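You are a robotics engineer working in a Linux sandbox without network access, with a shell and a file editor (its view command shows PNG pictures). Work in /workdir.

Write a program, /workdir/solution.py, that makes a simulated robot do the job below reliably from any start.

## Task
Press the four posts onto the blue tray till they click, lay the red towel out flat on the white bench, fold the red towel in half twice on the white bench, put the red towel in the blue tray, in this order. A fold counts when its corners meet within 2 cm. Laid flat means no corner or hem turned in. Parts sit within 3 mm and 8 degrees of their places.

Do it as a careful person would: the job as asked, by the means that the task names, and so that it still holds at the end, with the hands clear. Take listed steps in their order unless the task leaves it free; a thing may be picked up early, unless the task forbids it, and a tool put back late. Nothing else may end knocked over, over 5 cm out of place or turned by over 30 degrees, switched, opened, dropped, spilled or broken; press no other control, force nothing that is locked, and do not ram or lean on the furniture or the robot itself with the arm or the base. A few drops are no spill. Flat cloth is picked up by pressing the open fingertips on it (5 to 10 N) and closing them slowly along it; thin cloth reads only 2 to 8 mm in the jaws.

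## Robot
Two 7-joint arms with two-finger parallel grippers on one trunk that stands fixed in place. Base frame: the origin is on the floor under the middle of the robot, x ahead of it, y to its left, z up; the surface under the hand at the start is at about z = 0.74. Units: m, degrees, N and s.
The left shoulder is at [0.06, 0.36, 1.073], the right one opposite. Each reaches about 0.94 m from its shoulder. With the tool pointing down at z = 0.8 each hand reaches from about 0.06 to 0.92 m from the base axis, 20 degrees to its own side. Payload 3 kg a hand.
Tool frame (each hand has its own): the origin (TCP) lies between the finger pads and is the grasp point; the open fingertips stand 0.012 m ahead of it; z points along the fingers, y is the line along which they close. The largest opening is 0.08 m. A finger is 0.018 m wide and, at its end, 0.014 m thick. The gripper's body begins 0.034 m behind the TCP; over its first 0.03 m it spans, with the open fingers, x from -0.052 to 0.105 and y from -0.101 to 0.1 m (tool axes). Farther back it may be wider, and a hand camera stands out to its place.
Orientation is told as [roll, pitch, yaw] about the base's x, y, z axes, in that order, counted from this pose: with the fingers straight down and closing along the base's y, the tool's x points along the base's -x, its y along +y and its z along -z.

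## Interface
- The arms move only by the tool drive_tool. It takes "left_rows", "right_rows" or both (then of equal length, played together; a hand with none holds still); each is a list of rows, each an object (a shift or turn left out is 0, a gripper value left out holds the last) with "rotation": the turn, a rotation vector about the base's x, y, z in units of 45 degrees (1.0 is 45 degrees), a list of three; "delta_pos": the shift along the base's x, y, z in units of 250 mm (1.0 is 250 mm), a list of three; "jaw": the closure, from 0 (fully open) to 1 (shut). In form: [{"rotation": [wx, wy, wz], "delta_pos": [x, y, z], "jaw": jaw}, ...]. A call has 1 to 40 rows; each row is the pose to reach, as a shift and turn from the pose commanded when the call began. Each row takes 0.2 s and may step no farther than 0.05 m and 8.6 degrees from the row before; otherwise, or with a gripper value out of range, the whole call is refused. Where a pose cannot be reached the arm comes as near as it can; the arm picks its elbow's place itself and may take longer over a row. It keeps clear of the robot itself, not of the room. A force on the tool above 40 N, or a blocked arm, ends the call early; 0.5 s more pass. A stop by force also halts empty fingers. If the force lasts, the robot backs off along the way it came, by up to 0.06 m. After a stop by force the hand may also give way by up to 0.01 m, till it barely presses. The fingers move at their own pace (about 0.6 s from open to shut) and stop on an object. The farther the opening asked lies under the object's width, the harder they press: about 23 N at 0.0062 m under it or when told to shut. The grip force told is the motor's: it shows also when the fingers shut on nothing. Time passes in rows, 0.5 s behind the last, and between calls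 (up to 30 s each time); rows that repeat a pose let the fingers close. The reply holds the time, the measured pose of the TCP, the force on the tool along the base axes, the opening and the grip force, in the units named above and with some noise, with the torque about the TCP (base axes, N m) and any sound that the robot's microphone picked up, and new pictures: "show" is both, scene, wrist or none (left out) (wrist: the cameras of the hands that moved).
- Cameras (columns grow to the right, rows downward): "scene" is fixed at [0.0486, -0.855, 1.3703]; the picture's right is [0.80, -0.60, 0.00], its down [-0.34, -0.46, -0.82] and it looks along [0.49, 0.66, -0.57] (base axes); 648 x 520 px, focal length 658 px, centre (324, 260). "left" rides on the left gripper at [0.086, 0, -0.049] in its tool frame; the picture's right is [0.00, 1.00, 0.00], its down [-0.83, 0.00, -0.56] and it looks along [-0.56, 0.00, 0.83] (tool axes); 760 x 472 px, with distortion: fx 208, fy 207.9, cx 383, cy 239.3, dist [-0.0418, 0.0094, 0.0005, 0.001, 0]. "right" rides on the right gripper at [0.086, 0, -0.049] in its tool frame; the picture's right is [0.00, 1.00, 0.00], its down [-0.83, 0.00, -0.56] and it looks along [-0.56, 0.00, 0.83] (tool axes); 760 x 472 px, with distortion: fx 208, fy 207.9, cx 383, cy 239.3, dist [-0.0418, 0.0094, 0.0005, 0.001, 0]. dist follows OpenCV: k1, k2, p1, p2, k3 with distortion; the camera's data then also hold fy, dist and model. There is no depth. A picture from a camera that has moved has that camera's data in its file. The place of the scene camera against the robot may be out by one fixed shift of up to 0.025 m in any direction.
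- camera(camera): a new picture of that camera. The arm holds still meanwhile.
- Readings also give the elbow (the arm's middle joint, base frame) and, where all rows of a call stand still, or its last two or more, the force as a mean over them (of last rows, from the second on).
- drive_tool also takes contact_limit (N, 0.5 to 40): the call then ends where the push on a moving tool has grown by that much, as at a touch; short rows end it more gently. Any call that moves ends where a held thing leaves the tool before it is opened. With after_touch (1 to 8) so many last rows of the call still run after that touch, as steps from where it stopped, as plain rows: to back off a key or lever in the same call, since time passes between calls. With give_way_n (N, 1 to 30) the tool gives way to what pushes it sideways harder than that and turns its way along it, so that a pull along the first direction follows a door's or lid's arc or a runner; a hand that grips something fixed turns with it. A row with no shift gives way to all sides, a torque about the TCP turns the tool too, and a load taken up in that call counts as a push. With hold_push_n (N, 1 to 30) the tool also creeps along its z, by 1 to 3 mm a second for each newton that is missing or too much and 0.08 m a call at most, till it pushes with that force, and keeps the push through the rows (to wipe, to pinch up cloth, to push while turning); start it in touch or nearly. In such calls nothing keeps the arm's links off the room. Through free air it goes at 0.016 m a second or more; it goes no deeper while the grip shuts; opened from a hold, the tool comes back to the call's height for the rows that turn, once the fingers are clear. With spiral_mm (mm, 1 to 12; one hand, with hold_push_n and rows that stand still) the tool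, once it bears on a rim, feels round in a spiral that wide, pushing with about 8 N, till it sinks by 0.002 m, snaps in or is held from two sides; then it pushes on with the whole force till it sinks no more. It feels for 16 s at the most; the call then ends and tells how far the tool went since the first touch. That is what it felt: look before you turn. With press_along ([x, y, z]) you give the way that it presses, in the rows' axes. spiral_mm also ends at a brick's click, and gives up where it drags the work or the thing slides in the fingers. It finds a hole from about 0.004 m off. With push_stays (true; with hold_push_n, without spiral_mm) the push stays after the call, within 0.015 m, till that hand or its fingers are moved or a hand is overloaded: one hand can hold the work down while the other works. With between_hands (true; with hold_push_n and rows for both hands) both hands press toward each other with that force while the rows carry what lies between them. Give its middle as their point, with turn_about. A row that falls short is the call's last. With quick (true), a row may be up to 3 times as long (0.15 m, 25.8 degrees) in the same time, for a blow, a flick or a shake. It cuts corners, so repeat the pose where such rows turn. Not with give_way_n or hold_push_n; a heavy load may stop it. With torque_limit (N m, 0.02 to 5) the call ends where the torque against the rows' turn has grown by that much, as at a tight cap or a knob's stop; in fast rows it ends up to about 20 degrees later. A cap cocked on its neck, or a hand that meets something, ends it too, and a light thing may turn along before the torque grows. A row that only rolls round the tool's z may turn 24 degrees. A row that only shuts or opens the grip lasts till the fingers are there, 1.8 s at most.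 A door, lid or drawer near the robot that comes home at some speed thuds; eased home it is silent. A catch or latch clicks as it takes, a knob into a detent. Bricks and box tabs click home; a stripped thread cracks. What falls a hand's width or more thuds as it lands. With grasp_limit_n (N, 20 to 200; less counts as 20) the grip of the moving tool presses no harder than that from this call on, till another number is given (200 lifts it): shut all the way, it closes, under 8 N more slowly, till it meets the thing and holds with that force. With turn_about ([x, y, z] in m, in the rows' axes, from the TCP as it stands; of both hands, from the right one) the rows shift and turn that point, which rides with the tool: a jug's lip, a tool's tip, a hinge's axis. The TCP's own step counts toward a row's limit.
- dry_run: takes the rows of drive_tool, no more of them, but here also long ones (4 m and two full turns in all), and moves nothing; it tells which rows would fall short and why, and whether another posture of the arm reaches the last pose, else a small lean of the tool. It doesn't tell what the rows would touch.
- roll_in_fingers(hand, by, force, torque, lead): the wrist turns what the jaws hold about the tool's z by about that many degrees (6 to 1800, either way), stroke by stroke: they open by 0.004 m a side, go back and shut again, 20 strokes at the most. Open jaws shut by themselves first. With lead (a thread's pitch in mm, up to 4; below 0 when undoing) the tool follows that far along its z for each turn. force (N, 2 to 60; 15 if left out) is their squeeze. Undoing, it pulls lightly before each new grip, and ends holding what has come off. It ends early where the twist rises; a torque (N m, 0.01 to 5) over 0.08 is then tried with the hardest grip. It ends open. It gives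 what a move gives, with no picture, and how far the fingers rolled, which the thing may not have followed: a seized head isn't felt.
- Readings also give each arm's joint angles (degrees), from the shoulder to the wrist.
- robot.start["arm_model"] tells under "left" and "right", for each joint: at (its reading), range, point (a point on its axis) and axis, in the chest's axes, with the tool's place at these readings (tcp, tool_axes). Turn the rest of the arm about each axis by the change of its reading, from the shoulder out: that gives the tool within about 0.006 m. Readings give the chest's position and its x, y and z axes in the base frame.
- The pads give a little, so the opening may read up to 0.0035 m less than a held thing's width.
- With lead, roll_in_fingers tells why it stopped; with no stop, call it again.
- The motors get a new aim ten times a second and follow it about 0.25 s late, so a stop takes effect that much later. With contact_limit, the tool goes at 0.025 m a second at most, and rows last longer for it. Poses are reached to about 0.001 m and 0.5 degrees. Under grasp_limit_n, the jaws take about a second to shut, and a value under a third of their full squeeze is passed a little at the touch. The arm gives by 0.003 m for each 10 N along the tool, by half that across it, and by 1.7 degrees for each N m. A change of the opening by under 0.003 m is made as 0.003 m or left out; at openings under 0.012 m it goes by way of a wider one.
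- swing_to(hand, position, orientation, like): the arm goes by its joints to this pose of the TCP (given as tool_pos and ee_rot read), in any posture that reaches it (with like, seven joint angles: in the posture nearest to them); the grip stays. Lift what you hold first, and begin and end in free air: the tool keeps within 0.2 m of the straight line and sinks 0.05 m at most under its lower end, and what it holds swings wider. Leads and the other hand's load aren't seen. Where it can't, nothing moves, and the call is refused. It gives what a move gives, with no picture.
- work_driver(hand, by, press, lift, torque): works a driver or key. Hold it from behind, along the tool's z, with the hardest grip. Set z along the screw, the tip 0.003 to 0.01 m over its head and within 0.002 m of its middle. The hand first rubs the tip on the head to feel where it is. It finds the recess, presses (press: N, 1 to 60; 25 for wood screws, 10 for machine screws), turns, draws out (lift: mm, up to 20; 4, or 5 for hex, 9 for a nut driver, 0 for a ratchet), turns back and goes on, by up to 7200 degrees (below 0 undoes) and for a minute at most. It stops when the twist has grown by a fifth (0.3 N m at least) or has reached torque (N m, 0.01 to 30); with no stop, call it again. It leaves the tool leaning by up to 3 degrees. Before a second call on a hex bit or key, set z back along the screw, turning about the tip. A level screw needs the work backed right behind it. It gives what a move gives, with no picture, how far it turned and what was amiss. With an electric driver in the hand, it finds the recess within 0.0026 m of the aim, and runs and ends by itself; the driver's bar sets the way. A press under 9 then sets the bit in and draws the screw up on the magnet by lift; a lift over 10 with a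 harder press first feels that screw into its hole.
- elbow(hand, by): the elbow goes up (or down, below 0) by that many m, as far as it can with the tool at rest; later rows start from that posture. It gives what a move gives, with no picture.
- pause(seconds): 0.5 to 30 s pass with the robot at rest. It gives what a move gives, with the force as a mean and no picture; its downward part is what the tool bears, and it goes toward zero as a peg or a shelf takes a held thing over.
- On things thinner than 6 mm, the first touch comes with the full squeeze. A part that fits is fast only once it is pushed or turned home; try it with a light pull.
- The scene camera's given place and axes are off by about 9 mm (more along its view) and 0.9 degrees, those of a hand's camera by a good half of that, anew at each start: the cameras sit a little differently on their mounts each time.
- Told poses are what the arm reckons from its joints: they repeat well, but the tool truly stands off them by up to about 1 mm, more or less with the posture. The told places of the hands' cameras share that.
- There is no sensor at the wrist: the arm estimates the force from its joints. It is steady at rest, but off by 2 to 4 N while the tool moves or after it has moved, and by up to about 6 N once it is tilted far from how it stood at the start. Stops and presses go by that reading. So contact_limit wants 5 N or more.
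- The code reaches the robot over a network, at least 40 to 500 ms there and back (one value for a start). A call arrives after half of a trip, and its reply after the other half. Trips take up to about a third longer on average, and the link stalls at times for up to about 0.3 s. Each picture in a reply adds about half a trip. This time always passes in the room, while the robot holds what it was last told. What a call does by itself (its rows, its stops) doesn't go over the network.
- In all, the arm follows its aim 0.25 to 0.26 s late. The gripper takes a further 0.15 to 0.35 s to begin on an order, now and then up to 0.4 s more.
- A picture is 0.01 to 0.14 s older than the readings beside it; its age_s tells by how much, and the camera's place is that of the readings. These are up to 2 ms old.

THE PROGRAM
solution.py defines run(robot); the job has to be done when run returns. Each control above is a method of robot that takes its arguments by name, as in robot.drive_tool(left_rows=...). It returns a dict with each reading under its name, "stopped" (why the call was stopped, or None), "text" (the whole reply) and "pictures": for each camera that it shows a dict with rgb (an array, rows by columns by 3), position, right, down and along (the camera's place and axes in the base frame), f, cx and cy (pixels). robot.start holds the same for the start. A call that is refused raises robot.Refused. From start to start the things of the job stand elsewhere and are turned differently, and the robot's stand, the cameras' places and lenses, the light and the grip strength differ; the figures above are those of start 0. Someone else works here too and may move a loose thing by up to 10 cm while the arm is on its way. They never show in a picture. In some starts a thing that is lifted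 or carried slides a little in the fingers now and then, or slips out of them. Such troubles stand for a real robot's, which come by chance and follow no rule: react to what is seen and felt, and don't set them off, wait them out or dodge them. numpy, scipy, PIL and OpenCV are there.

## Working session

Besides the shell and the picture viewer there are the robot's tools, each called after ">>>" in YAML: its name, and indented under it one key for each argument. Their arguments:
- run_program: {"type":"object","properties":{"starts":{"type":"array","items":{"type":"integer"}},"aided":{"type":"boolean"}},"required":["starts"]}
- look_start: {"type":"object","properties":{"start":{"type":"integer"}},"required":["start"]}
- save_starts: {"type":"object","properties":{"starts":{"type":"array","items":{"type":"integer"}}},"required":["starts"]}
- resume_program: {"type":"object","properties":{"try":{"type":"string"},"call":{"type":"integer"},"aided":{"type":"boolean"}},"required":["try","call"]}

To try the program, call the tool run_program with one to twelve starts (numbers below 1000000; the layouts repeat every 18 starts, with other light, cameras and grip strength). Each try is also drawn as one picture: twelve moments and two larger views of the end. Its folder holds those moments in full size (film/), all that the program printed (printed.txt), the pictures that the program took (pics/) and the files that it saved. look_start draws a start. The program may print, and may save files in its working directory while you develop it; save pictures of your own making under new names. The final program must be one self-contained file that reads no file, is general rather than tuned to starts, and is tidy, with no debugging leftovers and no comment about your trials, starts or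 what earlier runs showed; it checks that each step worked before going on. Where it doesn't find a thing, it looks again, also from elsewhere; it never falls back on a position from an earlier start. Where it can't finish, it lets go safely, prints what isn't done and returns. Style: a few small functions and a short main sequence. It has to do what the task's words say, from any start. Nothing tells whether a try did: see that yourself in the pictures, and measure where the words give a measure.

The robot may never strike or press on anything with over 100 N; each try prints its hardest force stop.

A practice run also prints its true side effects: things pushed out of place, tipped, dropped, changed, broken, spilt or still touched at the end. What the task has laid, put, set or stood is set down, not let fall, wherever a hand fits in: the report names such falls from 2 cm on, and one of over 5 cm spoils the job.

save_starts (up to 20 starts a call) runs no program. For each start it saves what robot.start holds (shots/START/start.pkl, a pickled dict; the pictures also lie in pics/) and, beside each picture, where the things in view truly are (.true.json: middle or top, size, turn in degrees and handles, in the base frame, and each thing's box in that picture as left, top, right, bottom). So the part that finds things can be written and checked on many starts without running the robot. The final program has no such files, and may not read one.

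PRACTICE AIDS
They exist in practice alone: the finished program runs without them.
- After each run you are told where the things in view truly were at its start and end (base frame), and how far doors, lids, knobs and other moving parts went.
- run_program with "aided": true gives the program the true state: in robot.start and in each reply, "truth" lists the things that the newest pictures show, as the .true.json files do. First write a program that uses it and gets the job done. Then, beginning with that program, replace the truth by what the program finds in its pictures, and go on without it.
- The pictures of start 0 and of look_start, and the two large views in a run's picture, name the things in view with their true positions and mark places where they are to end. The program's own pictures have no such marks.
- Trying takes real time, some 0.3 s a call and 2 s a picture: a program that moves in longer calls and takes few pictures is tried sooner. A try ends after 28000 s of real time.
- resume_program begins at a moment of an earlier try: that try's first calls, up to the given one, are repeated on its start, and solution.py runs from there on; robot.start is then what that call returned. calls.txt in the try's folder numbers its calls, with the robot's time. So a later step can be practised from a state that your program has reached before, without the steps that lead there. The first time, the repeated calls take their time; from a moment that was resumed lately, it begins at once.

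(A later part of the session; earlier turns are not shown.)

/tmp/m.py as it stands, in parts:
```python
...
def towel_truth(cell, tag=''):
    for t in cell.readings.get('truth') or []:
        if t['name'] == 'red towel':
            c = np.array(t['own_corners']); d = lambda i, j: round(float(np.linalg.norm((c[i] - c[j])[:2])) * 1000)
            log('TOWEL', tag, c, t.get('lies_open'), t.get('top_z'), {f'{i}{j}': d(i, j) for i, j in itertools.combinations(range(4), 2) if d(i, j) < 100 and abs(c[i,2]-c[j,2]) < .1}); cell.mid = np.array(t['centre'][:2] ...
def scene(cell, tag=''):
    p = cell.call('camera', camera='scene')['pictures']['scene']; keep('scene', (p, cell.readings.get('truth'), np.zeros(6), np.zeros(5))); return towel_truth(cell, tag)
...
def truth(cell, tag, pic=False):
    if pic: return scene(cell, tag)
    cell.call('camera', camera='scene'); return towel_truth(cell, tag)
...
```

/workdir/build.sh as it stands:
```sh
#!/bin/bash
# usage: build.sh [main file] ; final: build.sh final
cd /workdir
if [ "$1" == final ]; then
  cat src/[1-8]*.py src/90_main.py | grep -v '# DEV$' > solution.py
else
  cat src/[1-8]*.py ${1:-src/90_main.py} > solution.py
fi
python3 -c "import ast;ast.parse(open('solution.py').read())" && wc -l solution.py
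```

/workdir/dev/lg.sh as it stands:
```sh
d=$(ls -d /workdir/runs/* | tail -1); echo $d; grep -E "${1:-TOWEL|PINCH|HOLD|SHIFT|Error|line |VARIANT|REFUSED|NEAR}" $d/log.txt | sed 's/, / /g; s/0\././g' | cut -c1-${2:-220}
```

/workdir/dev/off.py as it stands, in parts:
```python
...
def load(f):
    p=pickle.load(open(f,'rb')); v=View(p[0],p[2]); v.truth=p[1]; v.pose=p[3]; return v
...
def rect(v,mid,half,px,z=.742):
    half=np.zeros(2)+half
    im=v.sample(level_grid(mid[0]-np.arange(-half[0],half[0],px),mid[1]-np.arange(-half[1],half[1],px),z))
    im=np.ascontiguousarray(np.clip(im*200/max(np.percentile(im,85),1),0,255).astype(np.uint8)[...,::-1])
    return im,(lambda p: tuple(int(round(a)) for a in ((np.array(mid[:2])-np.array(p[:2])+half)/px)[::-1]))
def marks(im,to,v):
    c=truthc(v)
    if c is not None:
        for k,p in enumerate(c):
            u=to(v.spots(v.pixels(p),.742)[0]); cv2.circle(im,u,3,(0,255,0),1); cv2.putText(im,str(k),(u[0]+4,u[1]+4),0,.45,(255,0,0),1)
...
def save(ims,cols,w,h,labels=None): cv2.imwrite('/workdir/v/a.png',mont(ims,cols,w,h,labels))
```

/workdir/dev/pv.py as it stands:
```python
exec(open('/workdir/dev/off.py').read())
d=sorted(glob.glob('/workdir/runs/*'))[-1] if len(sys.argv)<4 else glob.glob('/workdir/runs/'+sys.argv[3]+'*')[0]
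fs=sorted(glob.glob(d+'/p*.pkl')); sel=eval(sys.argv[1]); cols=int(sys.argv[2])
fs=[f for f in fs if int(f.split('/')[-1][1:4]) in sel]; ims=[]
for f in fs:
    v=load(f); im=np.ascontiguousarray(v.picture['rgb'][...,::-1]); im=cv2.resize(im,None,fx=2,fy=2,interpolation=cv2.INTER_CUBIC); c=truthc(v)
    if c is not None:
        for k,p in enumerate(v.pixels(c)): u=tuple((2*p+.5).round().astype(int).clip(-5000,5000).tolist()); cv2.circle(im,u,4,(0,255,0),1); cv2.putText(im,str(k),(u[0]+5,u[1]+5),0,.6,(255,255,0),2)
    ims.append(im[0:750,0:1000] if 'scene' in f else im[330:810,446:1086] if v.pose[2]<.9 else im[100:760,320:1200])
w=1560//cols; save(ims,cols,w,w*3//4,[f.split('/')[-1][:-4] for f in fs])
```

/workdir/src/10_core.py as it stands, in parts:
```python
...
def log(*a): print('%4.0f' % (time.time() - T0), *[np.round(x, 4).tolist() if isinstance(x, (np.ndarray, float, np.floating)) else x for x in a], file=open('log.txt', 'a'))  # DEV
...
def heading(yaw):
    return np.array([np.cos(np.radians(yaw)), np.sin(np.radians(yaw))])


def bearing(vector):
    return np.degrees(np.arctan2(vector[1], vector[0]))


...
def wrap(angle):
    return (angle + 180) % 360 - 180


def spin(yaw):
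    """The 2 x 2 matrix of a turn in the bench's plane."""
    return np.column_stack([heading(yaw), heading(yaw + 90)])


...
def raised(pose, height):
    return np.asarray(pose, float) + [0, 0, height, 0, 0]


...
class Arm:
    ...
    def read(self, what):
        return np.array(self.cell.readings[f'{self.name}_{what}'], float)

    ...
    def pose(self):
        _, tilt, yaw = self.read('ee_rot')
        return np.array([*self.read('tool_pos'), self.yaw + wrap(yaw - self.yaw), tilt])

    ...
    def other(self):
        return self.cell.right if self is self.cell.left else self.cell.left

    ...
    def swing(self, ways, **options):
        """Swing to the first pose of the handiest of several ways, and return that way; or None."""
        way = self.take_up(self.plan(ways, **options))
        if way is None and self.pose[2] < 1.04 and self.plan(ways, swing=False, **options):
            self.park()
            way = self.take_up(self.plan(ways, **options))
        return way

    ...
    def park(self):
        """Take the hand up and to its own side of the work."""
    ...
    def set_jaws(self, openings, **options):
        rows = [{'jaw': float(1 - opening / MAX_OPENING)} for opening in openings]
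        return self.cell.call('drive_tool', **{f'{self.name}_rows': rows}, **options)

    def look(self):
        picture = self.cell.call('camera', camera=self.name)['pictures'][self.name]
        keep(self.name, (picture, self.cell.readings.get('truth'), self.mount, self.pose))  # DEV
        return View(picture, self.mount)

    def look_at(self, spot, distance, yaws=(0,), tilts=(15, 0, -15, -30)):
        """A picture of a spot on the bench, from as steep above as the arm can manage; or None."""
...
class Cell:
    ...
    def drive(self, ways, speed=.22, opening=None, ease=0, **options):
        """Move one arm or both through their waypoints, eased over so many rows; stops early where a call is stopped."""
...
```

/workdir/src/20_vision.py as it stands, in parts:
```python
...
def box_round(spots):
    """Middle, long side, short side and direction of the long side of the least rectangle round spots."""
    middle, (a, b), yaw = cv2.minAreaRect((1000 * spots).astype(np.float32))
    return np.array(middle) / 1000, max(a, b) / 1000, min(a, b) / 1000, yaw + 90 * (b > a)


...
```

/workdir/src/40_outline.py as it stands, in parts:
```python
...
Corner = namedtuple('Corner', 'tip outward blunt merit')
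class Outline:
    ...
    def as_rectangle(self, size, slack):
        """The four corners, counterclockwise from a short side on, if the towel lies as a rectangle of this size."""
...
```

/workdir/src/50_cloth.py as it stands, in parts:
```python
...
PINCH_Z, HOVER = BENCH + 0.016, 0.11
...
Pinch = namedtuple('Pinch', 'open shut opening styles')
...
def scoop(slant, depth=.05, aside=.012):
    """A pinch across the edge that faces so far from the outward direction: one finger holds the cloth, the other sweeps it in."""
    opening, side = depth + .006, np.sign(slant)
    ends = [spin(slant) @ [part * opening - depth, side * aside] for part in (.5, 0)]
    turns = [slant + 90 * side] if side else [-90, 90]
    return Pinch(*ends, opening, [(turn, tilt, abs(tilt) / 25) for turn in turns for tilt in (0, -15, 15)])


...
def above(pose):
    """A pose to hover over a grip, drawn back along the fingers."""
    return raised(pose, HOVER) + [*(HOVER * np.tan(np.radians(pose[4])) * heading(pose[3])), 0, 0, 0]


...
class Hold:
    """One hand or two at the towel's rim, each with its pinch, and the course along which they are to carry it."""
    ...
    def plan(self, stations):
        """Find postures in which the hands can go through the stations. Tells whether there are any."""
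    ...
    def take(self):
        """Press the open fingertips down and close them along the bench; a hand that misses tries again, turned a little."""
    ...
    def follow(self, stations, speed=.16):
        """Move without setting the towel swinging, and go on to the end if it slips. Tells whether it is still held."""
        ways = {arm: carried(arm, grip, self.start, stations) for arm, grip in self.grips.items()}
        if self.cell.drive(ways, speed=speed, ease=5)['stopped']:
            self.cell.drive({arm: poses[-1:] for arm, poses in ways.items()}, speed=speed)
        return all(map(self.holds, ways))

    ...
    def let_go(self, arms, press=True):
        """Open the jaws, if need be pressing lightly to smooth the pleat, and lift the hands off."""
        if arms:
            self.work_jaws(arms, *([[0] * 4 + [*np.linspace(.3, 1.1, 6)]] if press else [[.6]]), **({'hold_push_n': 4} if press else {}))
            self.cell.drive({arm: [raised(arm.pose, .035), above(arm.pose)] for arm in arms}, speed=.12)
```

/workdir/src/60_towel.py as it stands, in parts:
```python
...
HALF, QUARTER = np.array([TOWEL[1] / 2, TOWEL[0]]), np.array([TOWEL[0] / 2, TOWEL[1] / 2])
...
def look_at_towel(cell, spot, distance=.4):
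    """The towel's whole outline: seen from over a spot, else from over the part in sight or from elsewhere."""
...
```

View /workdir/v/a.png

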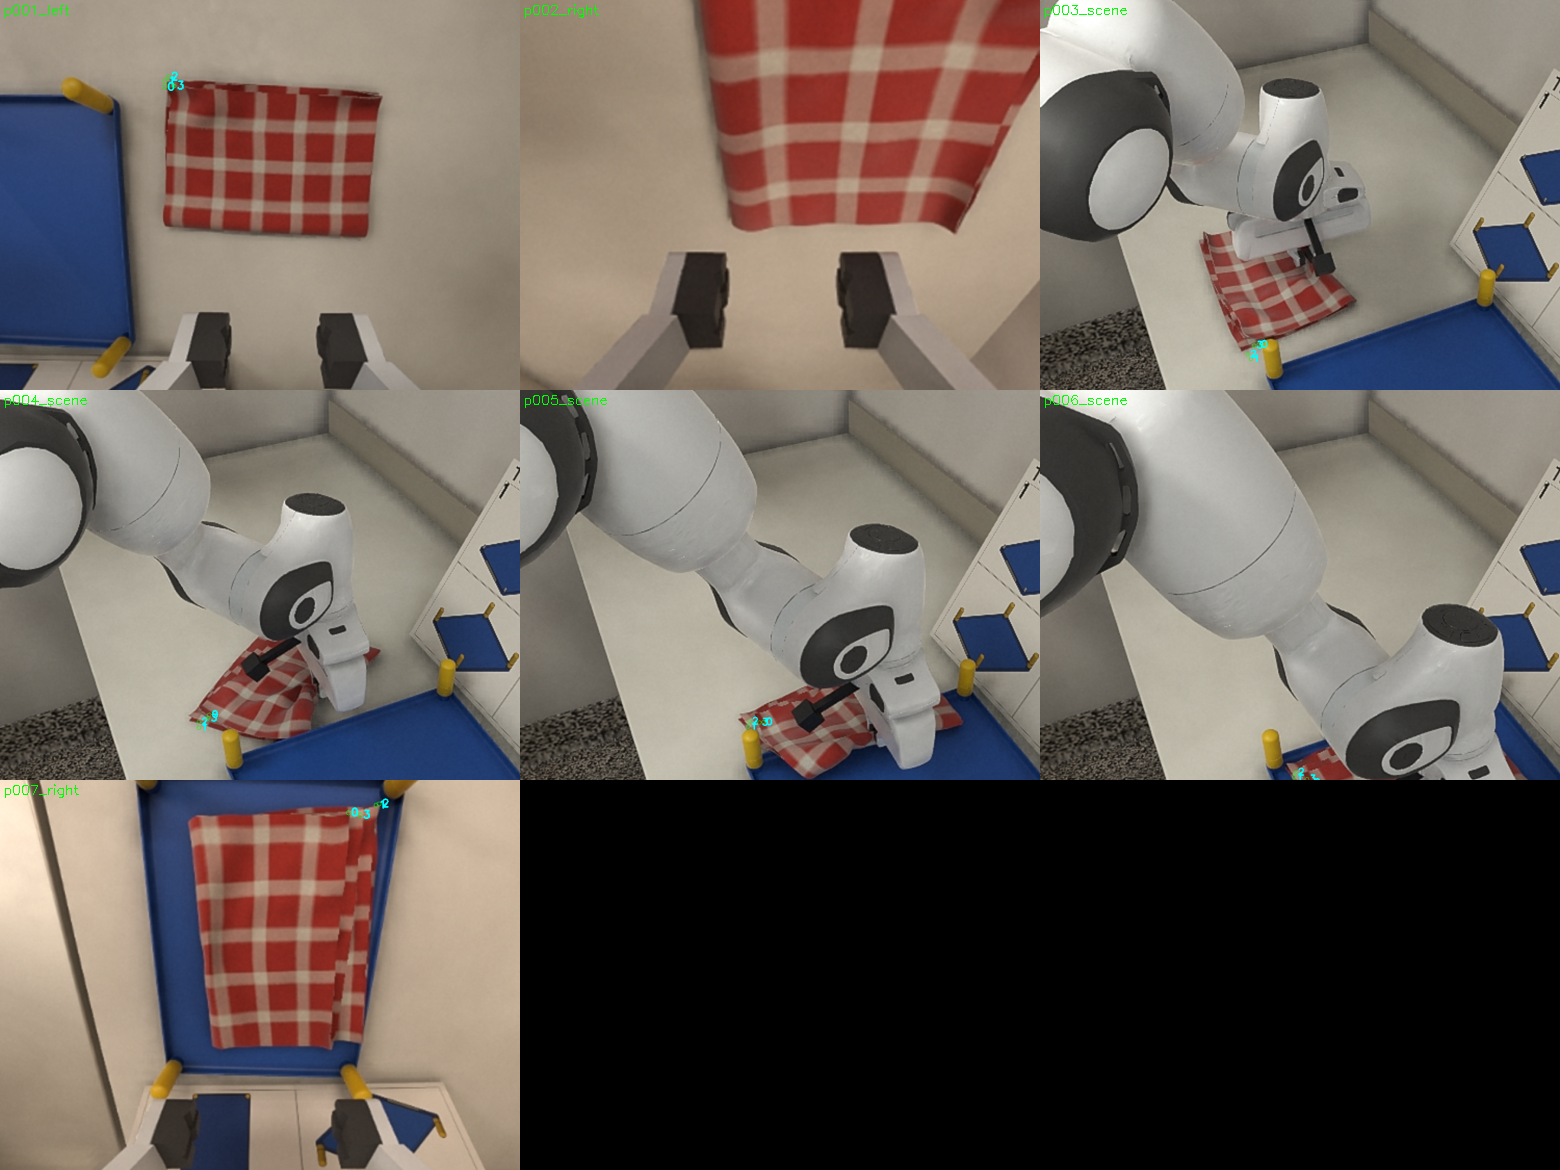

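```bash
cd /workdir; bash dev/lg.sh '  t ' 200 | tail -12; python3 - <<'E'
import json
for st in range(18):
    T={t['name']:t for c in ('scene','left','right') for t in json.load(open(f'/workdir/shots/{st}/pics/000_{c}.true.json'))['things']}
    t=T['blue tray']; B=T['white bench']['top']; L=T.get('leaflet')
    print(st,t['centre'][:2],t['yaw'],'front %.3f'%(B[0]-.338),'tray-front %.3f'%(t['centre'][0]-B[0]+.338),L and (round(L['centre'][0]-.095-t['centre'][0],3),round(L['centre'][1]-t['centre'][1],3)))
E
cat >> dev/x8.py <<'E'
def slide(cell, arm, a, b, turn, yaws, force=5, opening=.08):
    ways = [[above(g), g, h, above(h)] for y in yaws for g, h in [(np.array([*a, PINCH_Z + .004, y, 0]), np.array([*b, PINCH_Z + .004, y + turn, 0]))]]
    arm.other.park(); way = arm.swing(ways, opening=opening)
    cell.drive({arm: [raised(way[1], .03), raised(way[1], .008)]}, speed=.12, opening=opening)
    arm.set_jaws([opening] * 5, hold_push_n=force); z = arm.pose[2]; scene(cell, 'pressed')
    cell.drive({arm: [[*way[2, :2], z, *way[2, 3:]]]}, speed=.06, hold_push_n=force); scene(cell, 'slid')
    cell.drive({arm: [raised(arm.pose, .03), way[3]]}, speed=.12)
def drag2(cell, facing=0, depth=.03, lift=.025, short=False):
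    towel_truth(cell); towel = look_at_towel(cell, cell.mid, .33)
    middle, length, width, yaw = box_round(towel.rim); out = facing + wrap(2 * (yaw + 90 * (not short) - facing)) / 2; into = out + wrap(cell.tray[2] - 180 - out); deep = length if short else width
    stage = cell.tray[:2] - (.125 + .06 + deep / 2) * heading(into)
    slide(cell, cell.right, middle, stage, into - out, [yaw + 90, yaw - 90])
    towel = look_at_towel(cell, stage, .33); middle, length, width, yaw = box_round(towel.rim); out = into + wrap(2 * (yaw + 90 * (not short) - into)) / 2; log('STAGED', middle - stage, out - into, length, width)
    edge = Corner(middle + deep / 2 * heading(out), out, None, 0)
    hold = Hold(cell, {cell.right: (edge, scoop(0, depth))}, out); rim = cell.tray[:2] - (.125 + depth) * heading(into)
    end = cell.tray[:2] + (.0875 - depth) * heading(into)
    S = np.array([hold.start + [0, 0, .008, 0], [*(rim - .02 * heading(into)), lift, into], [*(rim + .08 * heading(into)), lift, into], [*(end - .05 * heading(into)), .015, into], [*end, .01, into]])
    assert hold.plan(S) and hold.take()
    scene(cell, 'taken'); hold.follow(S[:2], .08); scene(cell, 'staged'); hold.follow(S[2:3], .08); scene(cell, 'rim'); hold.follow(S[3:], .08); truth(cell, 'down'); hold.let_go(hold.grips)
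    cell.right.park(); cell.right.look_at(cell.tray[:2], .3); towel_truth(cell, 'end')
E
echo "drag2, dict()" > dev/queue; cat dev/x_base.py dev/x8.py > /tmp/m.py; ./build.sh /tmp/m.py
```

```text
 178   t 417.7 right [.5956 .0747 .8661 86.6 -3.4] F [-1.0 -1.0 1.1] w .0302 .1 q [24.0 39.0 17.0 96.0 -12.0 45.0 -41.0]
 183   t 419.2 right [.5954 .0742 .8662 86.6 -3.5] F [-.9 -.9 .4] w .0461 .0 q [24.0 39.0 17.0 96.0 -12.0 45.0 -41.0]
 188   t 421.2 right [.6184 .079 .7625 86.6 -3.5] F [-2.1 -.2 .1] w .0461 .0 q [26.0 53.0 14.0 87.0 -14.0 39.0 -42.0]
 207   t 424.4 right [.5968 .0813 .7564 86.5 -3.7] F [1.3 .5 6.7] w .0043 8.5 q [26.0 52.0 14.0 91.0 -14.0 36.0 -4.0]
 214   t 425.4 right [.5949 .0808 .7638 86.5 -3.6] F [-.4 -.1 .4] w .004 6.4 q [26.0 51.0 15.0 92.0 -14.0 37.0 -4.0]
 249   t 43.0 right [.6367 -.0316 .7639 -1.9 -.1] F [-.2 -.8 1.2] w .004 6.3 q [33.0 46.0 -4.0 98.0 5.0 36.0 29.0]
 275   t 433.5 right [.6331 -.1528 .7863 -2.2 .3] F [-.5 -.2 -.3] w .004 6.0 q [24.0 36.0 -4.0 113.0 6.0 32.0 18.0]
 301   t 436.9 right [.6281 -.2739 .7659 -1.7 .1] F [-.7 .2 1.2] w .004 6.3 q [14.0 35.0 -5.0 12.0 6.0 26.0 6.0]
 321   t 439.7 right [.628 -.2989 .7608 -1.6 .0] F [.1 .7 5.0] w .0511 .2 q [11.0 35.0 -4.0 12.0 6.0 24.0 3.0]
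 327   t 441.5 right [.627 -.2996 .8686 -1.6 .0] F [-.3 -.8 .1] w .0511 .0 q [13.0 21.0 -7.0 123.0 4.0 36.0 5.0]
 331   t 443.5 right [.4196 -.277 1.0501 -.0 15.0] F [-.1 -.3 .1] w .0511 .0 q [1.0 -21.0 2.0 142.0 3.0 74.0 1.0]
 336   t 445.7 right [.6689 -.2267 .9679 .1 15.1] F [-.9 .5 .2] w .0511 .1 q [8.0 28.0 5.0 93.0 1.0 74.0 12.0]
0 [0.511, -0.421] -81.0 front 0.255 tray-front 0.256 (0.213, 0.099)
1 [0.63, -0.227] 88.0 front 0.355 tray-front 0.275 (0.189, 0.045)
2 [0.485, 0.024] 91.0 front 0.255 tray-front 0.230 (0.224, 0.156)
3 [0.475, -0.282] 102.0 front 0.255 tray-front 0.220 (0.213, 0.106)
4 [0.602, -0.193] 177.0 front 0.305 tray-front 0.297 (0.176, 0.085)
5 [0.454, -0.268] 75.0 front 0.255 tray-front 0.199 (0.263, 0.067)
6 [0.546, -0.253] 153.0 front 0.305 tray-front 0.241 (0.221, 0.127)
7 [0.714, -0.243] -88.0 front 0.455 tray-front 0.259 None
8 [0.63, -0.268] -87.0 front 0.355 tray-front 0.275 (0.194, 0.1)
9 [0.524, -0.426] 154.0 front 0.305 tray-front 0.219 None
10 [0.635, -0.325] -120.0 front 0.405 tray-front 0.230 None
11 [0.684, -0.304] -178.0 front 0.405 tray-front 0.279 None
12 [0.601, -0.223] 99.0 front 0.355 tray-front 0.246 (0.202, 0.057)
13 [0.495, -0.339] -114.0 front 0.255 tray-front 0.240 (0.229, 0.15)
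14 [0.639, -0.307] -2.0 front 0.405 tray-front 0.234 (0.165, 0.133)
15 [0.61, -0.356] 126.0 front 0.405 tray-front 0.205 (0.254, 0.173)
16 [0.584, -0.361] -158.0 front 0.355 tray-front 0.229 (0.246, 0.235)
17 [0.525, -0.329] -99.0 front 0.305 tray-front 0.220 (0.257, 0.088)
1375 solution.py
```

>>> resume_program:
  try: "049_start1"
  call: 209
  aided: true

```text
start 1: the program ran to its end; ended at 466 s after 32 calls; force stops 0; side effects: none; picture: runs/051_start1/film.png
truly, at the start (base frame, m): blue tray middle [0.63, -0.227, 0.755], turned 88.0 degrees; yellow post middle [0.491, 0.0, 0.75], turned -133.0 degrees; yellow post middle [0.749, 0.073, 0.75], turned 139.0 degrees; yellow post middle [0.622, 0.064, 0.75], turned -41.0 degrees; yellow post middle [0.4, -0.058, 0.75], turned 81.0 degrees; red towel middle [0.621, 0.287, 0.761], its own corners [[0.538, 0.173, 0.741], [0.605, 0.211, 0.742], [0.756, 0.262, 0.741], [0.588, 0.446, 0.741]], 24% lying open; white bench top [0.693, 0.17, 0.74], turned 90.0 degrees; towel tray top [0.63, -0.227, 0.745], turned 88.0 degrees; leaflet middle [0.914, -0.182, 0.873], turned -89.0 degrees
truly, at the end (base frame, m): blue tray middle [0.631, -0.226, 0.755], turned 88.0 degrees; yellow post middle [0.782, -0.344, 0.784], turned -139.0 degrees; yellow post middle [0.474, -0.336, 0.784], turned 48.0 degrees; yellow post middle [0.48, -0.108, 0.784], turned 119.0 degrees; yellow post middle [0.788, -0.116, 0.784], turned 138.0 degrees; red towel middle [0.626, -0.2, 0.749], its own corners [[0.511, -0.133, 0.765], [0.509, -0.102, 0.746], [0.511, -0.103, 0.752], [0.514, -0.112, 0.757]], 26% lying open; white bench top [0.693, 0.17, 0.74], turned 90.0 degrees; towel tray top [0.631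, -0.226, 0.745], turned 88.0 degrees; leaflet middle [0.914, -0.182, 0.873], turned -89.0 degrees
```

```bash
cd /workdir; bash dev/lg.sh 'TOWEL|PINCH|STAGED|HOLD|kept|Error|line' 200; python3 dev/pv.py 'range(2,30)' 3
```

```text
/workdir/runs/051_start1
   1 TOWEL  [[.465 -.033 .76] [.451 -.039 .741] [.449 -.033 .747] [.461 -.025 .752]] .26 .764 {'01': 15 '02': 16 '03': 9 '12': 6 '13': 17 '23': 14}
   5 kept 1 left
   5 TOWEL seen [[.465 -.033 .76] [.451 -.039 .741] [.449 -.033 .747] [.461 -.025 .752]] .26 .764 {'01': 15 '02': 16 '03': 9 '12': 6 '13': 17 '23': 14}
  25 kept 2 scene
  25 TOWEL pressed [[.465 -.033 .76] [.451 -.039 .741] [.449 -.033 .747] [.461 -.025 .752]] .26 .764 {'01': 15 '02': 16 '03': 9 '12': 6 '13': 17 '23': 14}
  50 kept 3 scene
  50 TOWEL slid [[.509 .111 .76] [.5 .123 .741] [.506 .126 .747] [.516 .117 .753]] .26 .762 {'01': 15 '02': 15 '03': 9 '12': 7 '13': 17 '23': 13}
  67 kept 4 left
  67 TOWEL seen [[.509 .111 .76] [.501 .123 .741] [.506 .127 .747] [.516 .117 .753]] .26 .762 {'01': 14 '02': 16 '03': 9 '12': 6 '13': 16 '23': 14}
  67 STAGED [.0036 .01] 11.4623 .2656 .1812
  67 HOLD ['right'] [.6532 -.0013 .0 -8.5377] [.628 -.2845 .01 -92.0] [.0]
  78 kept 5 right
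 122 PINCH ['right'] [.0025]
 124 kept 6 scene
 124 TOWEL taken [[.508 .109 .759] [.5 .123 .741] [.504 .126 .747] [.514 .117 .753]] .24 .764 {'01': 16 '02': 17 '03': 10 '12': 5 '13': 15 '23': 13}
 148 kept 7 scene
 148 TOWEL staged [[.516 .094 .759] [.507 .116 .741] [.512 .118 .748] [.52 .108 .753]] .25 .778 {'01': 24 '02': 24 '03': 15 '12': 5 '13': 15 '23': 13}
 176 kept 8 scene
 176 TOWEL rim [[.515 -.005 .76] [.507 .022 .741] [.512 .024 .748] [.52 .012 .753]] .25 .779 {'01': 28 '02': 29 '03': 18 '12': 5 '13': 16 '23': 14}
 210 TOWEL down [[.511 -.131 .764] [.508 -.101 .75] [.51 -.102 .755] [.514 -.112 .758]] .26 .771 {'01': 30 '02': 29 '03': 19 '12': 2 '13': 13 '23': 11}
 252 kept 9 right
 252 TOWEL end [[.511 -.133 .765] [.509 -.102 .746] [.511 -.103 .752] [.514 -.112 .757]] .26 .77 {'01': 31 '02': 30 '03': 21 '12': 2 '13': 11 '23': 9}
```

View /workdir/v/a.png

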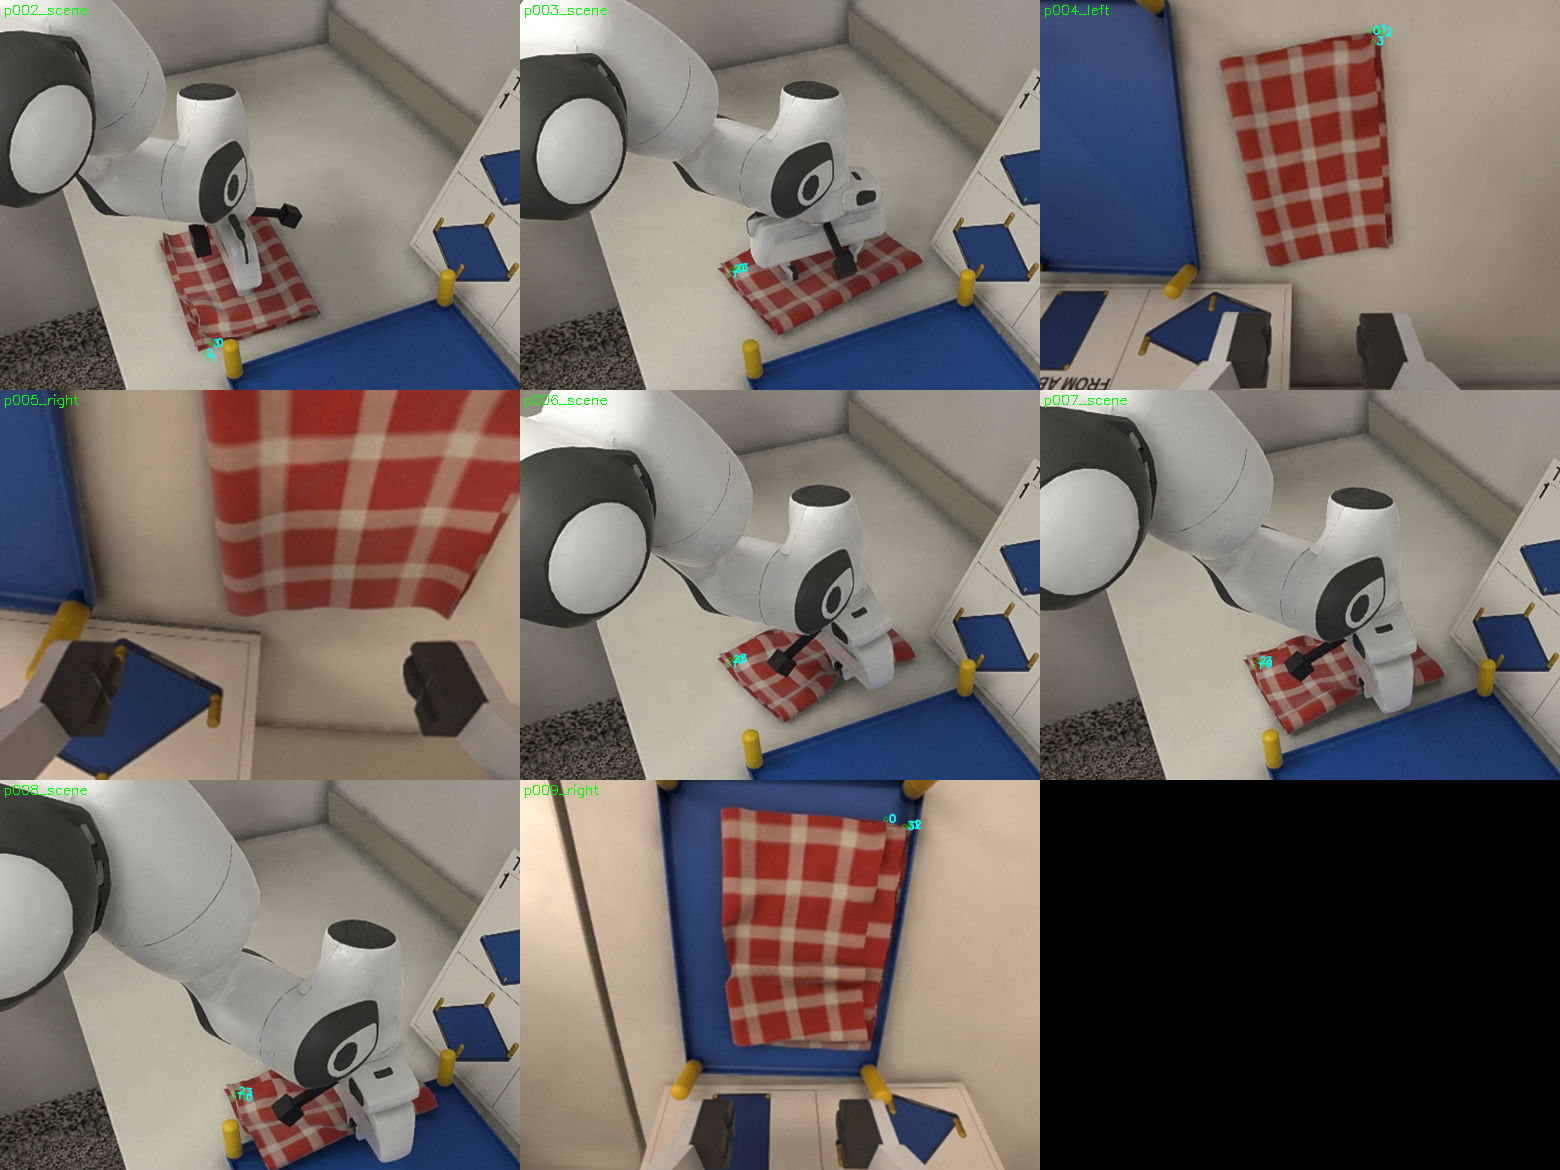

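```bash
cd /workdir; tail -33 runs/051_start1/calls.txt | tr '\n' ';'; cat >> dev/x8.py <<'E'
def drag3(cell, depth=.055, lift=.022, short=False, bias=0., aim=None):
    towel_truth(cell); into = cell.tray[2] - 180; towel = look_at_towel(cell, cell.mid, .33)
    middle, length, width, yaw = box_round(towel.rim); out = into + wrap(2 * (yaw + 90 * (not short) - into)) / 2; deep = length if short else width
    edge = Corner(middle + deep / 2 * heading(out) + bias * heading(out + 90), out, None, 0)
    hold = Hold(cell, {cell.right: (edge, scoop(0, depth))}, out); rim = cell.tray[:2] - (.125 + depth) * heading(into) + bias * heading(into + 90)
    end = cell.tray[:2] + (.105 - depth) * heading(into) + bias * heading(into + 90)
    S = np.array([hold.start + [0, 0, .008, 0], [*(rim + .0 * heading(into)), lift, into], [*(rim + .1 * heading(into)), lift, into], [*(end - .07 * heading(into)), .012, into], [*end, .009, into]])
    assert hold.plan(S) and hold.take()
    cell.right.set_jaws([0, 0, 0], grasp_limit_n=40); log('GRIP', cell.right.read('grip_width'), cell.right.read('grip_force'))
    scene(cell, 'taken'); hold.follow(S[:2], .08); scene(cell, 'staged'); hold.follow(S[2:3], .08); scene(cell, 'rim'); hold.follow(S[3:], .08); truth(cell, 'down'); cell.right.look(); hold.let_go(hold.grips)
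    cell.right.look(); cell.right.park(); cell.right.look_at(cell.tray[:2], .3); towel_truth(cell, 'end')
E
echo "drag3, dict()" > dev/queue; cat dev/x_base.py dev/x8.py > /tmp/m.py; ./build.sh /tmp/m.py
```

```text
209 411.1 s camera;210 412.2 s swing_to;211 412.4 s camera;212 415.2 s swing_to;213 419.2 s swing_to;214 420.9 s drive_tool;215 422.5 s drive_tool;216 422.6 s camera;217 425.6 s drive_tool;218 425.8 s camera;219 427.8 s drive_tool;220 430.4 s swing_to;221 433.1 s swing_to;222 433.3 s camera;223 436.3 s swing_to;224 438.7 s swing_to;225 438.8 s camera;226 440.6 s drive_tool;227 442.7 s drive_tool;228 445.9 s drive_tool;229 446.9 s drive_tool;230 447.0 s camera;231 449.7 s drive_tool;232 449.8 s camera;233 452.8 s drive_tool;234 452.9 s camera;235 456.6 s drive_tool;236 456.7 s camera;237 459.4 s drive_tool;238 461.2 s drive_tool;239 463.2 s swing_to;240 465.4 s swing_to;241 465.5 s camera;1386 solution.py
```

>>> resume_program:
  try: "051_start1"
  call: 222
  aided: true

```text
start 1: the program ran to its end; ended at 468 s after 24 calls; force stops 0; side effects: none; picture: runs/052_start1/film.png
truly, at the start (base frame, m): blue tray middle [0.63, -0.227, 0.755], turned 88.0 degrees; yellow post middle [0.491, 0.0, 0.75], turned -133.0 degrees; yellow post middle [0.749, 0.073, 0.75], turned 139.0 degrees; yellow post middle [0.622, 0.064, 0.75], turned -41.0 degrees; yellow post middle [0.4, -0.058, 0.75], turned 81.0 degrees; red towel middle [0.621, 0.287, 0.761], its own corners [[0.538, 0.173, 0.741], [0.605, 0.211, 0.742], [0.756, 0.262, 0.741], [0.588, 0.446, 0.741]], 24% lying open; white bench top [0.693, 0.17, 0.74], turned 90.0 degrees; towel tray top [0.63, -0.227, 0.745], turned 88.0 degrees; leaflet middle [0.914,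 -0.182, 0.873], turned -89.0 degrees
truly, at the end (base frame, m): blue tray middle [0.622, -0.412, 0.755], turned 87.0 degrees; yellow post middle [0.769, -0.534, 0.784], turned -141.0 degrees; yellow post middle [0.462, -0.517, 0.784], turned 46.0 degrees; yellow post middle [0.474, -0.289, 0.784], turned 117.0 degrees; yellow post middle [0.782, -0.306, 0.784], turned 137.0 degrees; red towel middle [0.629, -0.22, 0.749], its own corners [[0.52, -0.154, 0.76], [0.517, -0.105, 0.741], [0.52, -0.129, 0.749], [0.525, -0.141, 0.753]], 24% lying open; white bench top [0.693, 0.17, 0.74], turned 90.0 degrees; towel tray top [0.622, -0.412, 0.745], turned 87.0 degrees; leaflet middle [0.914, -0.182, 0.873], turned -89.0 degrees
```

```bash
cd /workdir; bash dev/lg.sh 'TOWEL|PINCH|GRIP|HOLD|kept|Error|line|  t ' 200; python3 dev/pv.py 'range(3,30)' 3
```

```text
/workdir/runs/052_start1
  63 TOWEL  [[.509 .111 .76] [.501 .123 .741] [.506 .127 .747] [.516 .117 .753]] .26 .762 {'01': 14 '02': 16 '03': 9 '12': 6 '13': 16 '23': 14}
  64   t 434.2 left [.675 .0593 .9976 -.1 14.9] F [.8 -.5 .6] w .0306 .1 q [19.0 38.0 7.0 72.0 2.0 83.0 25.0]
  66 kept 1 left
  66 TOWEL seen [[.509 .111 .76] [.501 .123 .741] [.506 .127 .747] [.516 .117 .753]] .26 .762 {'01': 14 '02': 16 '03': 9 '12': 6 '13': 16 '23': 14}
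  66 HOLD ['right'] [.6491 .0237 .0 -8.5377] [.6283 -.277 .009 -92.0] [.0]
  70   t 437.3 left [.42 .4937 1.0493 -.1 15.0] F [1.6 -1.3 -2.0] w .0306 .1 q [-1.0 -19.0 -8.0 14.0 -7.0 74.0 -14.0]
  74   t 439.8 right [.6357 .0209 .8658 9.4 -7.0] F [-.7 -.8 .6] w .0799 .0 q [27.0 36.0 7.0 99.0 -12.0 39.0 32.0]
  76 kept 2 right
  78   t 441.4 right [.6356 .021 .8658 9.4 -7.1] F [-.5 -.4 1.4] w .0608 .1 q [27.0 36.0 7.0 99.0 -12.0 38.0 32.0]
  82   t 443.4 right [.6538 -.0061 .7612 9.3 -7.0] F [-.5 -.4 .5] w .0608 .1 q [26.0 48.0 5.0 96.0 -13.0 3.0 31.0]
 103   t 446.6 right [.652 .0241 .7575 9.5 -7.1] F [-1.3 -2.6 9.0] w .0108 37.0 q [29.0 51.0 5.0 92.0 -13.0 31.0 33.0]
 111   t 447.8 right [.6499 .0239 .765 9.5 -7.0] F [-.2 -.1 -.6] w .009 32.9 q [28.0 5.0 5.0 93.0 -12.0 32.0 32.0]
 111 PINCH ['right'] [.009]
 116   t 449.0 right [.6499 .0239 .765 9.5 -7.0] F [-.3 -.2 -.6] w .009 33.0 q [28.0 5.0 5.0 93.0 -12.0 32.0 32.0]
 116 GRIP .009 33.0
 118 kept 3 scene
 118 TOWEL taken [[.507 .115 .76] [.5 .127 .741] [.504 .13 .747] [.514 .121 .752]] .23 .774 {'01': 14 '02': 15 '03': 9 '12': 5 '13': 15 '23': 13}
 135   t 452.0 right [.6369 -.0469 .7779 -1.9 .1] F [-.8 -.4 -.4] w .0065 23.7 q [23.0 43.0 6.0 101.0 -7.0 36.0 34.0]
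 136 kept 4 scene
 136 TOWEL staged [[.517 .071 .759] [.511 .089 .741] [.516 .092 .747] [.523 .08 .753]] .24 .786 {'01': 19 '02': 21 '03': 11 '12': 6 '13': 15 '23': 14}
 155   t 455.1 right [.633 -.1462 .7782 -2.3 .2] F [-.9 1.7 -.5] w .0065 23.9 q [15.0 38.0 5.0 112.0 -6.0 31.0 27.0]
 157 kept 5 scene
 157 TOWEL rim [[.522 -.021 .759] [.52 .021 .741] [.523 .0 .75] [.528 -.012 .753]] .22 .787 {'01': 42 '02': 21 '03': 11 '12': 21 '13': 34 '23': 13}
 183   t 458.7 right [.6289 -.2771 .7684 -1.8 -.2] F [-2.0 3.4 7.5] w .0065 23.8 q [3.0 35.0 4.0 12.0 -6.0 25.0 14.0]
 185 TOWEL down [[.521 -.147 .759] [.519 -.102 .741] [.522 -.126 .749] [.527 -.138 .753]] .23 .782 {'01': 45 '02': 21 '03': 11 '12': 24 '13': 37 '23': 13}
 188 kept 6 right
 209   t 461.7 right [.6268 -.3104 .7638 -1.8 -.3] F [-1.5 2.6 1.4] w .068 1.6 q [.0 35.0 4.0 121.0 -5.0 24.0 1.0]
 222   t 463.6 right [.6261 -.3116 .8733 -1.8 -.2] F [-.4 -.1 .6] w .0677 .0 q [-1.0 2.0 6.0 124.0 -4.0 36.0 9.0]
 223 kept 7 right
 227   t 465.8 right [.4203 -.2773 1.0499 .0 14.8] F [-.6 -.7 .4] w .0677 .0 q [1.0 -21.0 2.0 142.0 4.0 74.0 1.0]
 230   t 468.0 right [.6688 -.2269 .9676 .0 15.1] F [-1.8 .2 .5] w .0677 .2 q [7.0 28.0 5.0 93.0 1.0 74.0 12.0]
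 231 kept 8 right
 231 TOWEL end [[.52 -.154 .76] [.517 -.105 .741] [.52 -.129 .749] [.525 -.141 .753]] .24 .779 {'01': 49 '02': 25 '03': 14 '12': 24 '13': 37 '23': 13}
```

View /workdir/v/a.png

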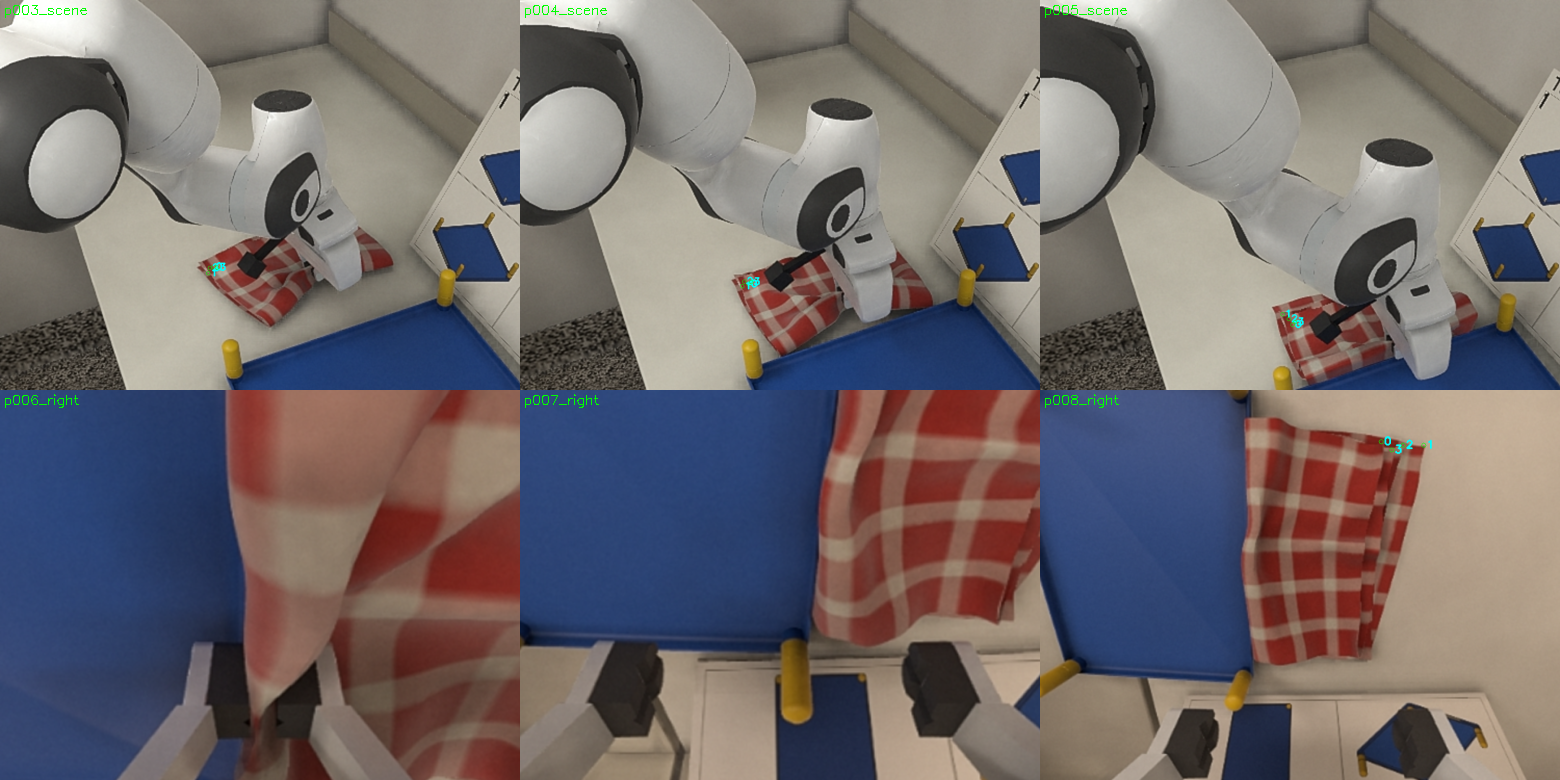

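```bash
cd /workdir; cat > dev/tE.py <<'E'
exec(open('/workdir/dev/off.py').read())
ims=[];labs=[]
for a in sys.argv[1:]:
    run,n,z=(a.split(':')+['.75'])[:3]; run=glob.glob('/workdir/runs/'+run+'*')[0]; fs=sorted(glob.glob(run+'/p*.pkl')); f=fs[int(n)-1 if int(n)>0 else int(n)]; v=load(f)
    t=[t for t in v.truth if t['name']=='red towel'][0]; h=.17 if t['lies_open']<.35 else .25 if t['lies_open']<.6 else .34
    im,to=rect(v,t['centre'][:2],h,h/250,float(z)); marks(im,to,v); ims.append(im); labs.append(f[14:]); print(t['corners'])
save(ims,min(3,len(ims)),500,500,labs)
E
python3 dev/tE.py 051:1 051:4 051:9:.755 050:7:.755 052:8
```

```text
[[0.451, -0.039, 0.741], [0.626, -0.049, 0.741], [0.642, 0.209, 0.745], [0.465, 0.216, 0.741]]
[[0.501, 0.123, 0.741], [0.532, -0.049, 0.741], [0.786, -0.005, 0.743], [0.752, 0.169, 0.741]]
[[0.501, -0.287, 0.757], [0.749, -0.292, 0.749], [0.762, -0.114, 0.746], [0.509, -0.102, 0.746]]
[[0.493, -0.118, 0.746], [0.512, -0.301, 0.753], [0.754, -0.294, 0.748], [0.745, -0.104, 0.759]]
[[0.504, -0.281, 0.769], [0.751, -0.293, 0.754], [0.753, -0.141, 0.742], [0.517, -0.105, 0.741]]
```

View /workdir/v/a.png

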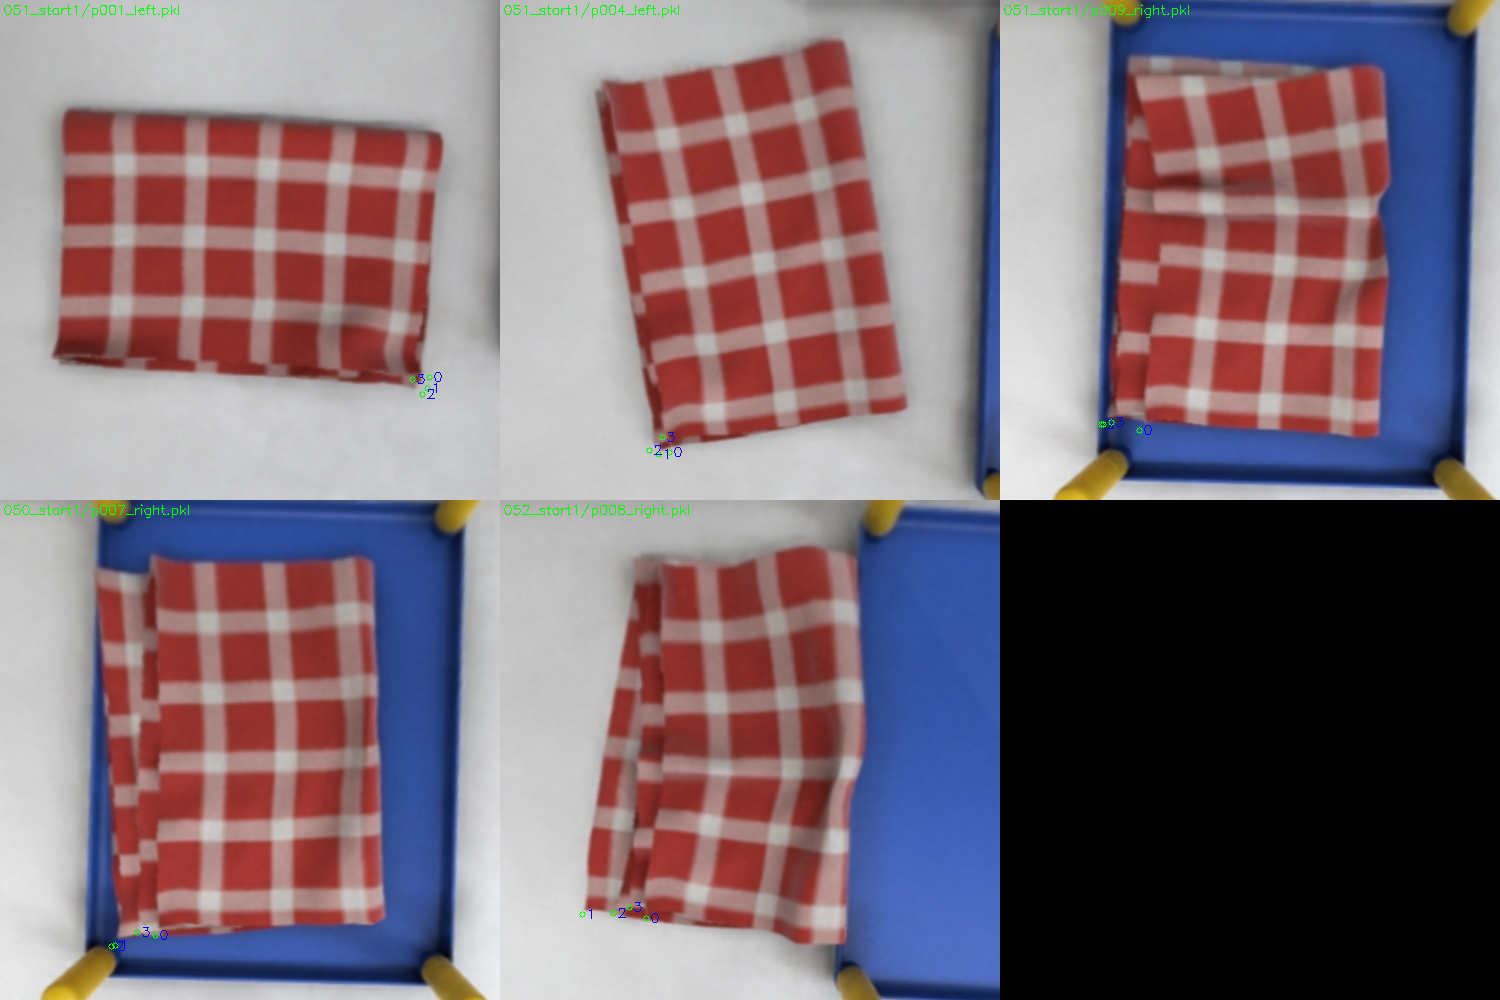

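```bash
cd /workdir; cat >> dev/x8.py <<'E'
def drag4(cell, inset=.02, opening=.065, lift=.03):
    c = towel_truth(cell); into = cell.tray[2] - 180; towel = look_at_towel(cell, cell.mid, .33); arm = cell.right
    def heart(towel): return max(towel.as_rectangle(QUARTER, .035), key=lambda k: np.linalg.norm(k.tip - towel_truth(cell)[:, :2].mean(0)))
    middle, length, width, yaw = box_round(towel.rim); k = heart(towel); turn = wrap(into - bearing(k.tip - middle))
    stage = cell.tray[:2] - (.125 + .03 + .153) * heading(into)
    slide(cell, arm, middle, stage, 1.1 * turn, [yaw + 90, yaw - 90])
    towel = look_at_towel(cell, stage, .33); middle, length, width, yaw = box_round(towel.rim); k = heart(towel); out = into + wrap(bearing(k.tip - middle) - into); log('STAGED', middle - stage, out - into, length, width)
    side = np.sign(wrap(2 * (yaw - out)))   # the short edge's end trails on this side
    hold = Hold(cell, {arm: (k, Pinch((-inset, 0), (-inset, 0), opening, [(180, 0, 0), (0, 0, .1), (180, 15, .5), (0, 15, .5)]))}, out)
    def st(inside, aside, h): return [*(cell.tray[:2] + spin(into) @ [inside - .125 - inset, -side * aside]), h, into]
    S = np.array([hold.start + [0, 0, .012, 0], st(-.005, .0, lift), st(.07, .02, lift), st(.11, .02, .022), st(.18, -.02, .022), st(.22, -.02, lift), st(.278, 0, lift), st(.278, 0, .02)])
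    assert hold.plan(S) and hold.take()
    scene(cell, 'taken'); hold.follow(S[:4], .08); scene(cell, 'staged'); hold.follow(S[4:6], .08); scene(cell, 'rim'); hold.follow(S[6:], .08); truth(cell, 'down'); hold.let_go(hold.grips, press=False)
    arm.look_at(cell.tray[:2], .3); towel_truth(cell, 'in')
    y = into + 35 * side; slide(cell, arm, cell.tray[:2], cell.tray[:2], 60 * side, [y + 90, y - 90], z=.008)
    arm.look_at(cell.tray[:2], .3); towel_truth(cell, 'end')
E
sed -i 's/def slide(cell, arm, a, b, turn, yaws, force=5, opening=.08):/def slide(cell, arm, a, b, turn, yaws, force=5, opening=.08, z=.004):/; s/PINCH_Z + .004, y/PINCH_Z + z, y/g' dev/x8.py
echo "drag4, dict()" > dev/queue; cat dev/x_base.py dev/x8.py > /tmp/m.py; ./build.sh /tmp/m.py
```

```text
1402 solution.py
```

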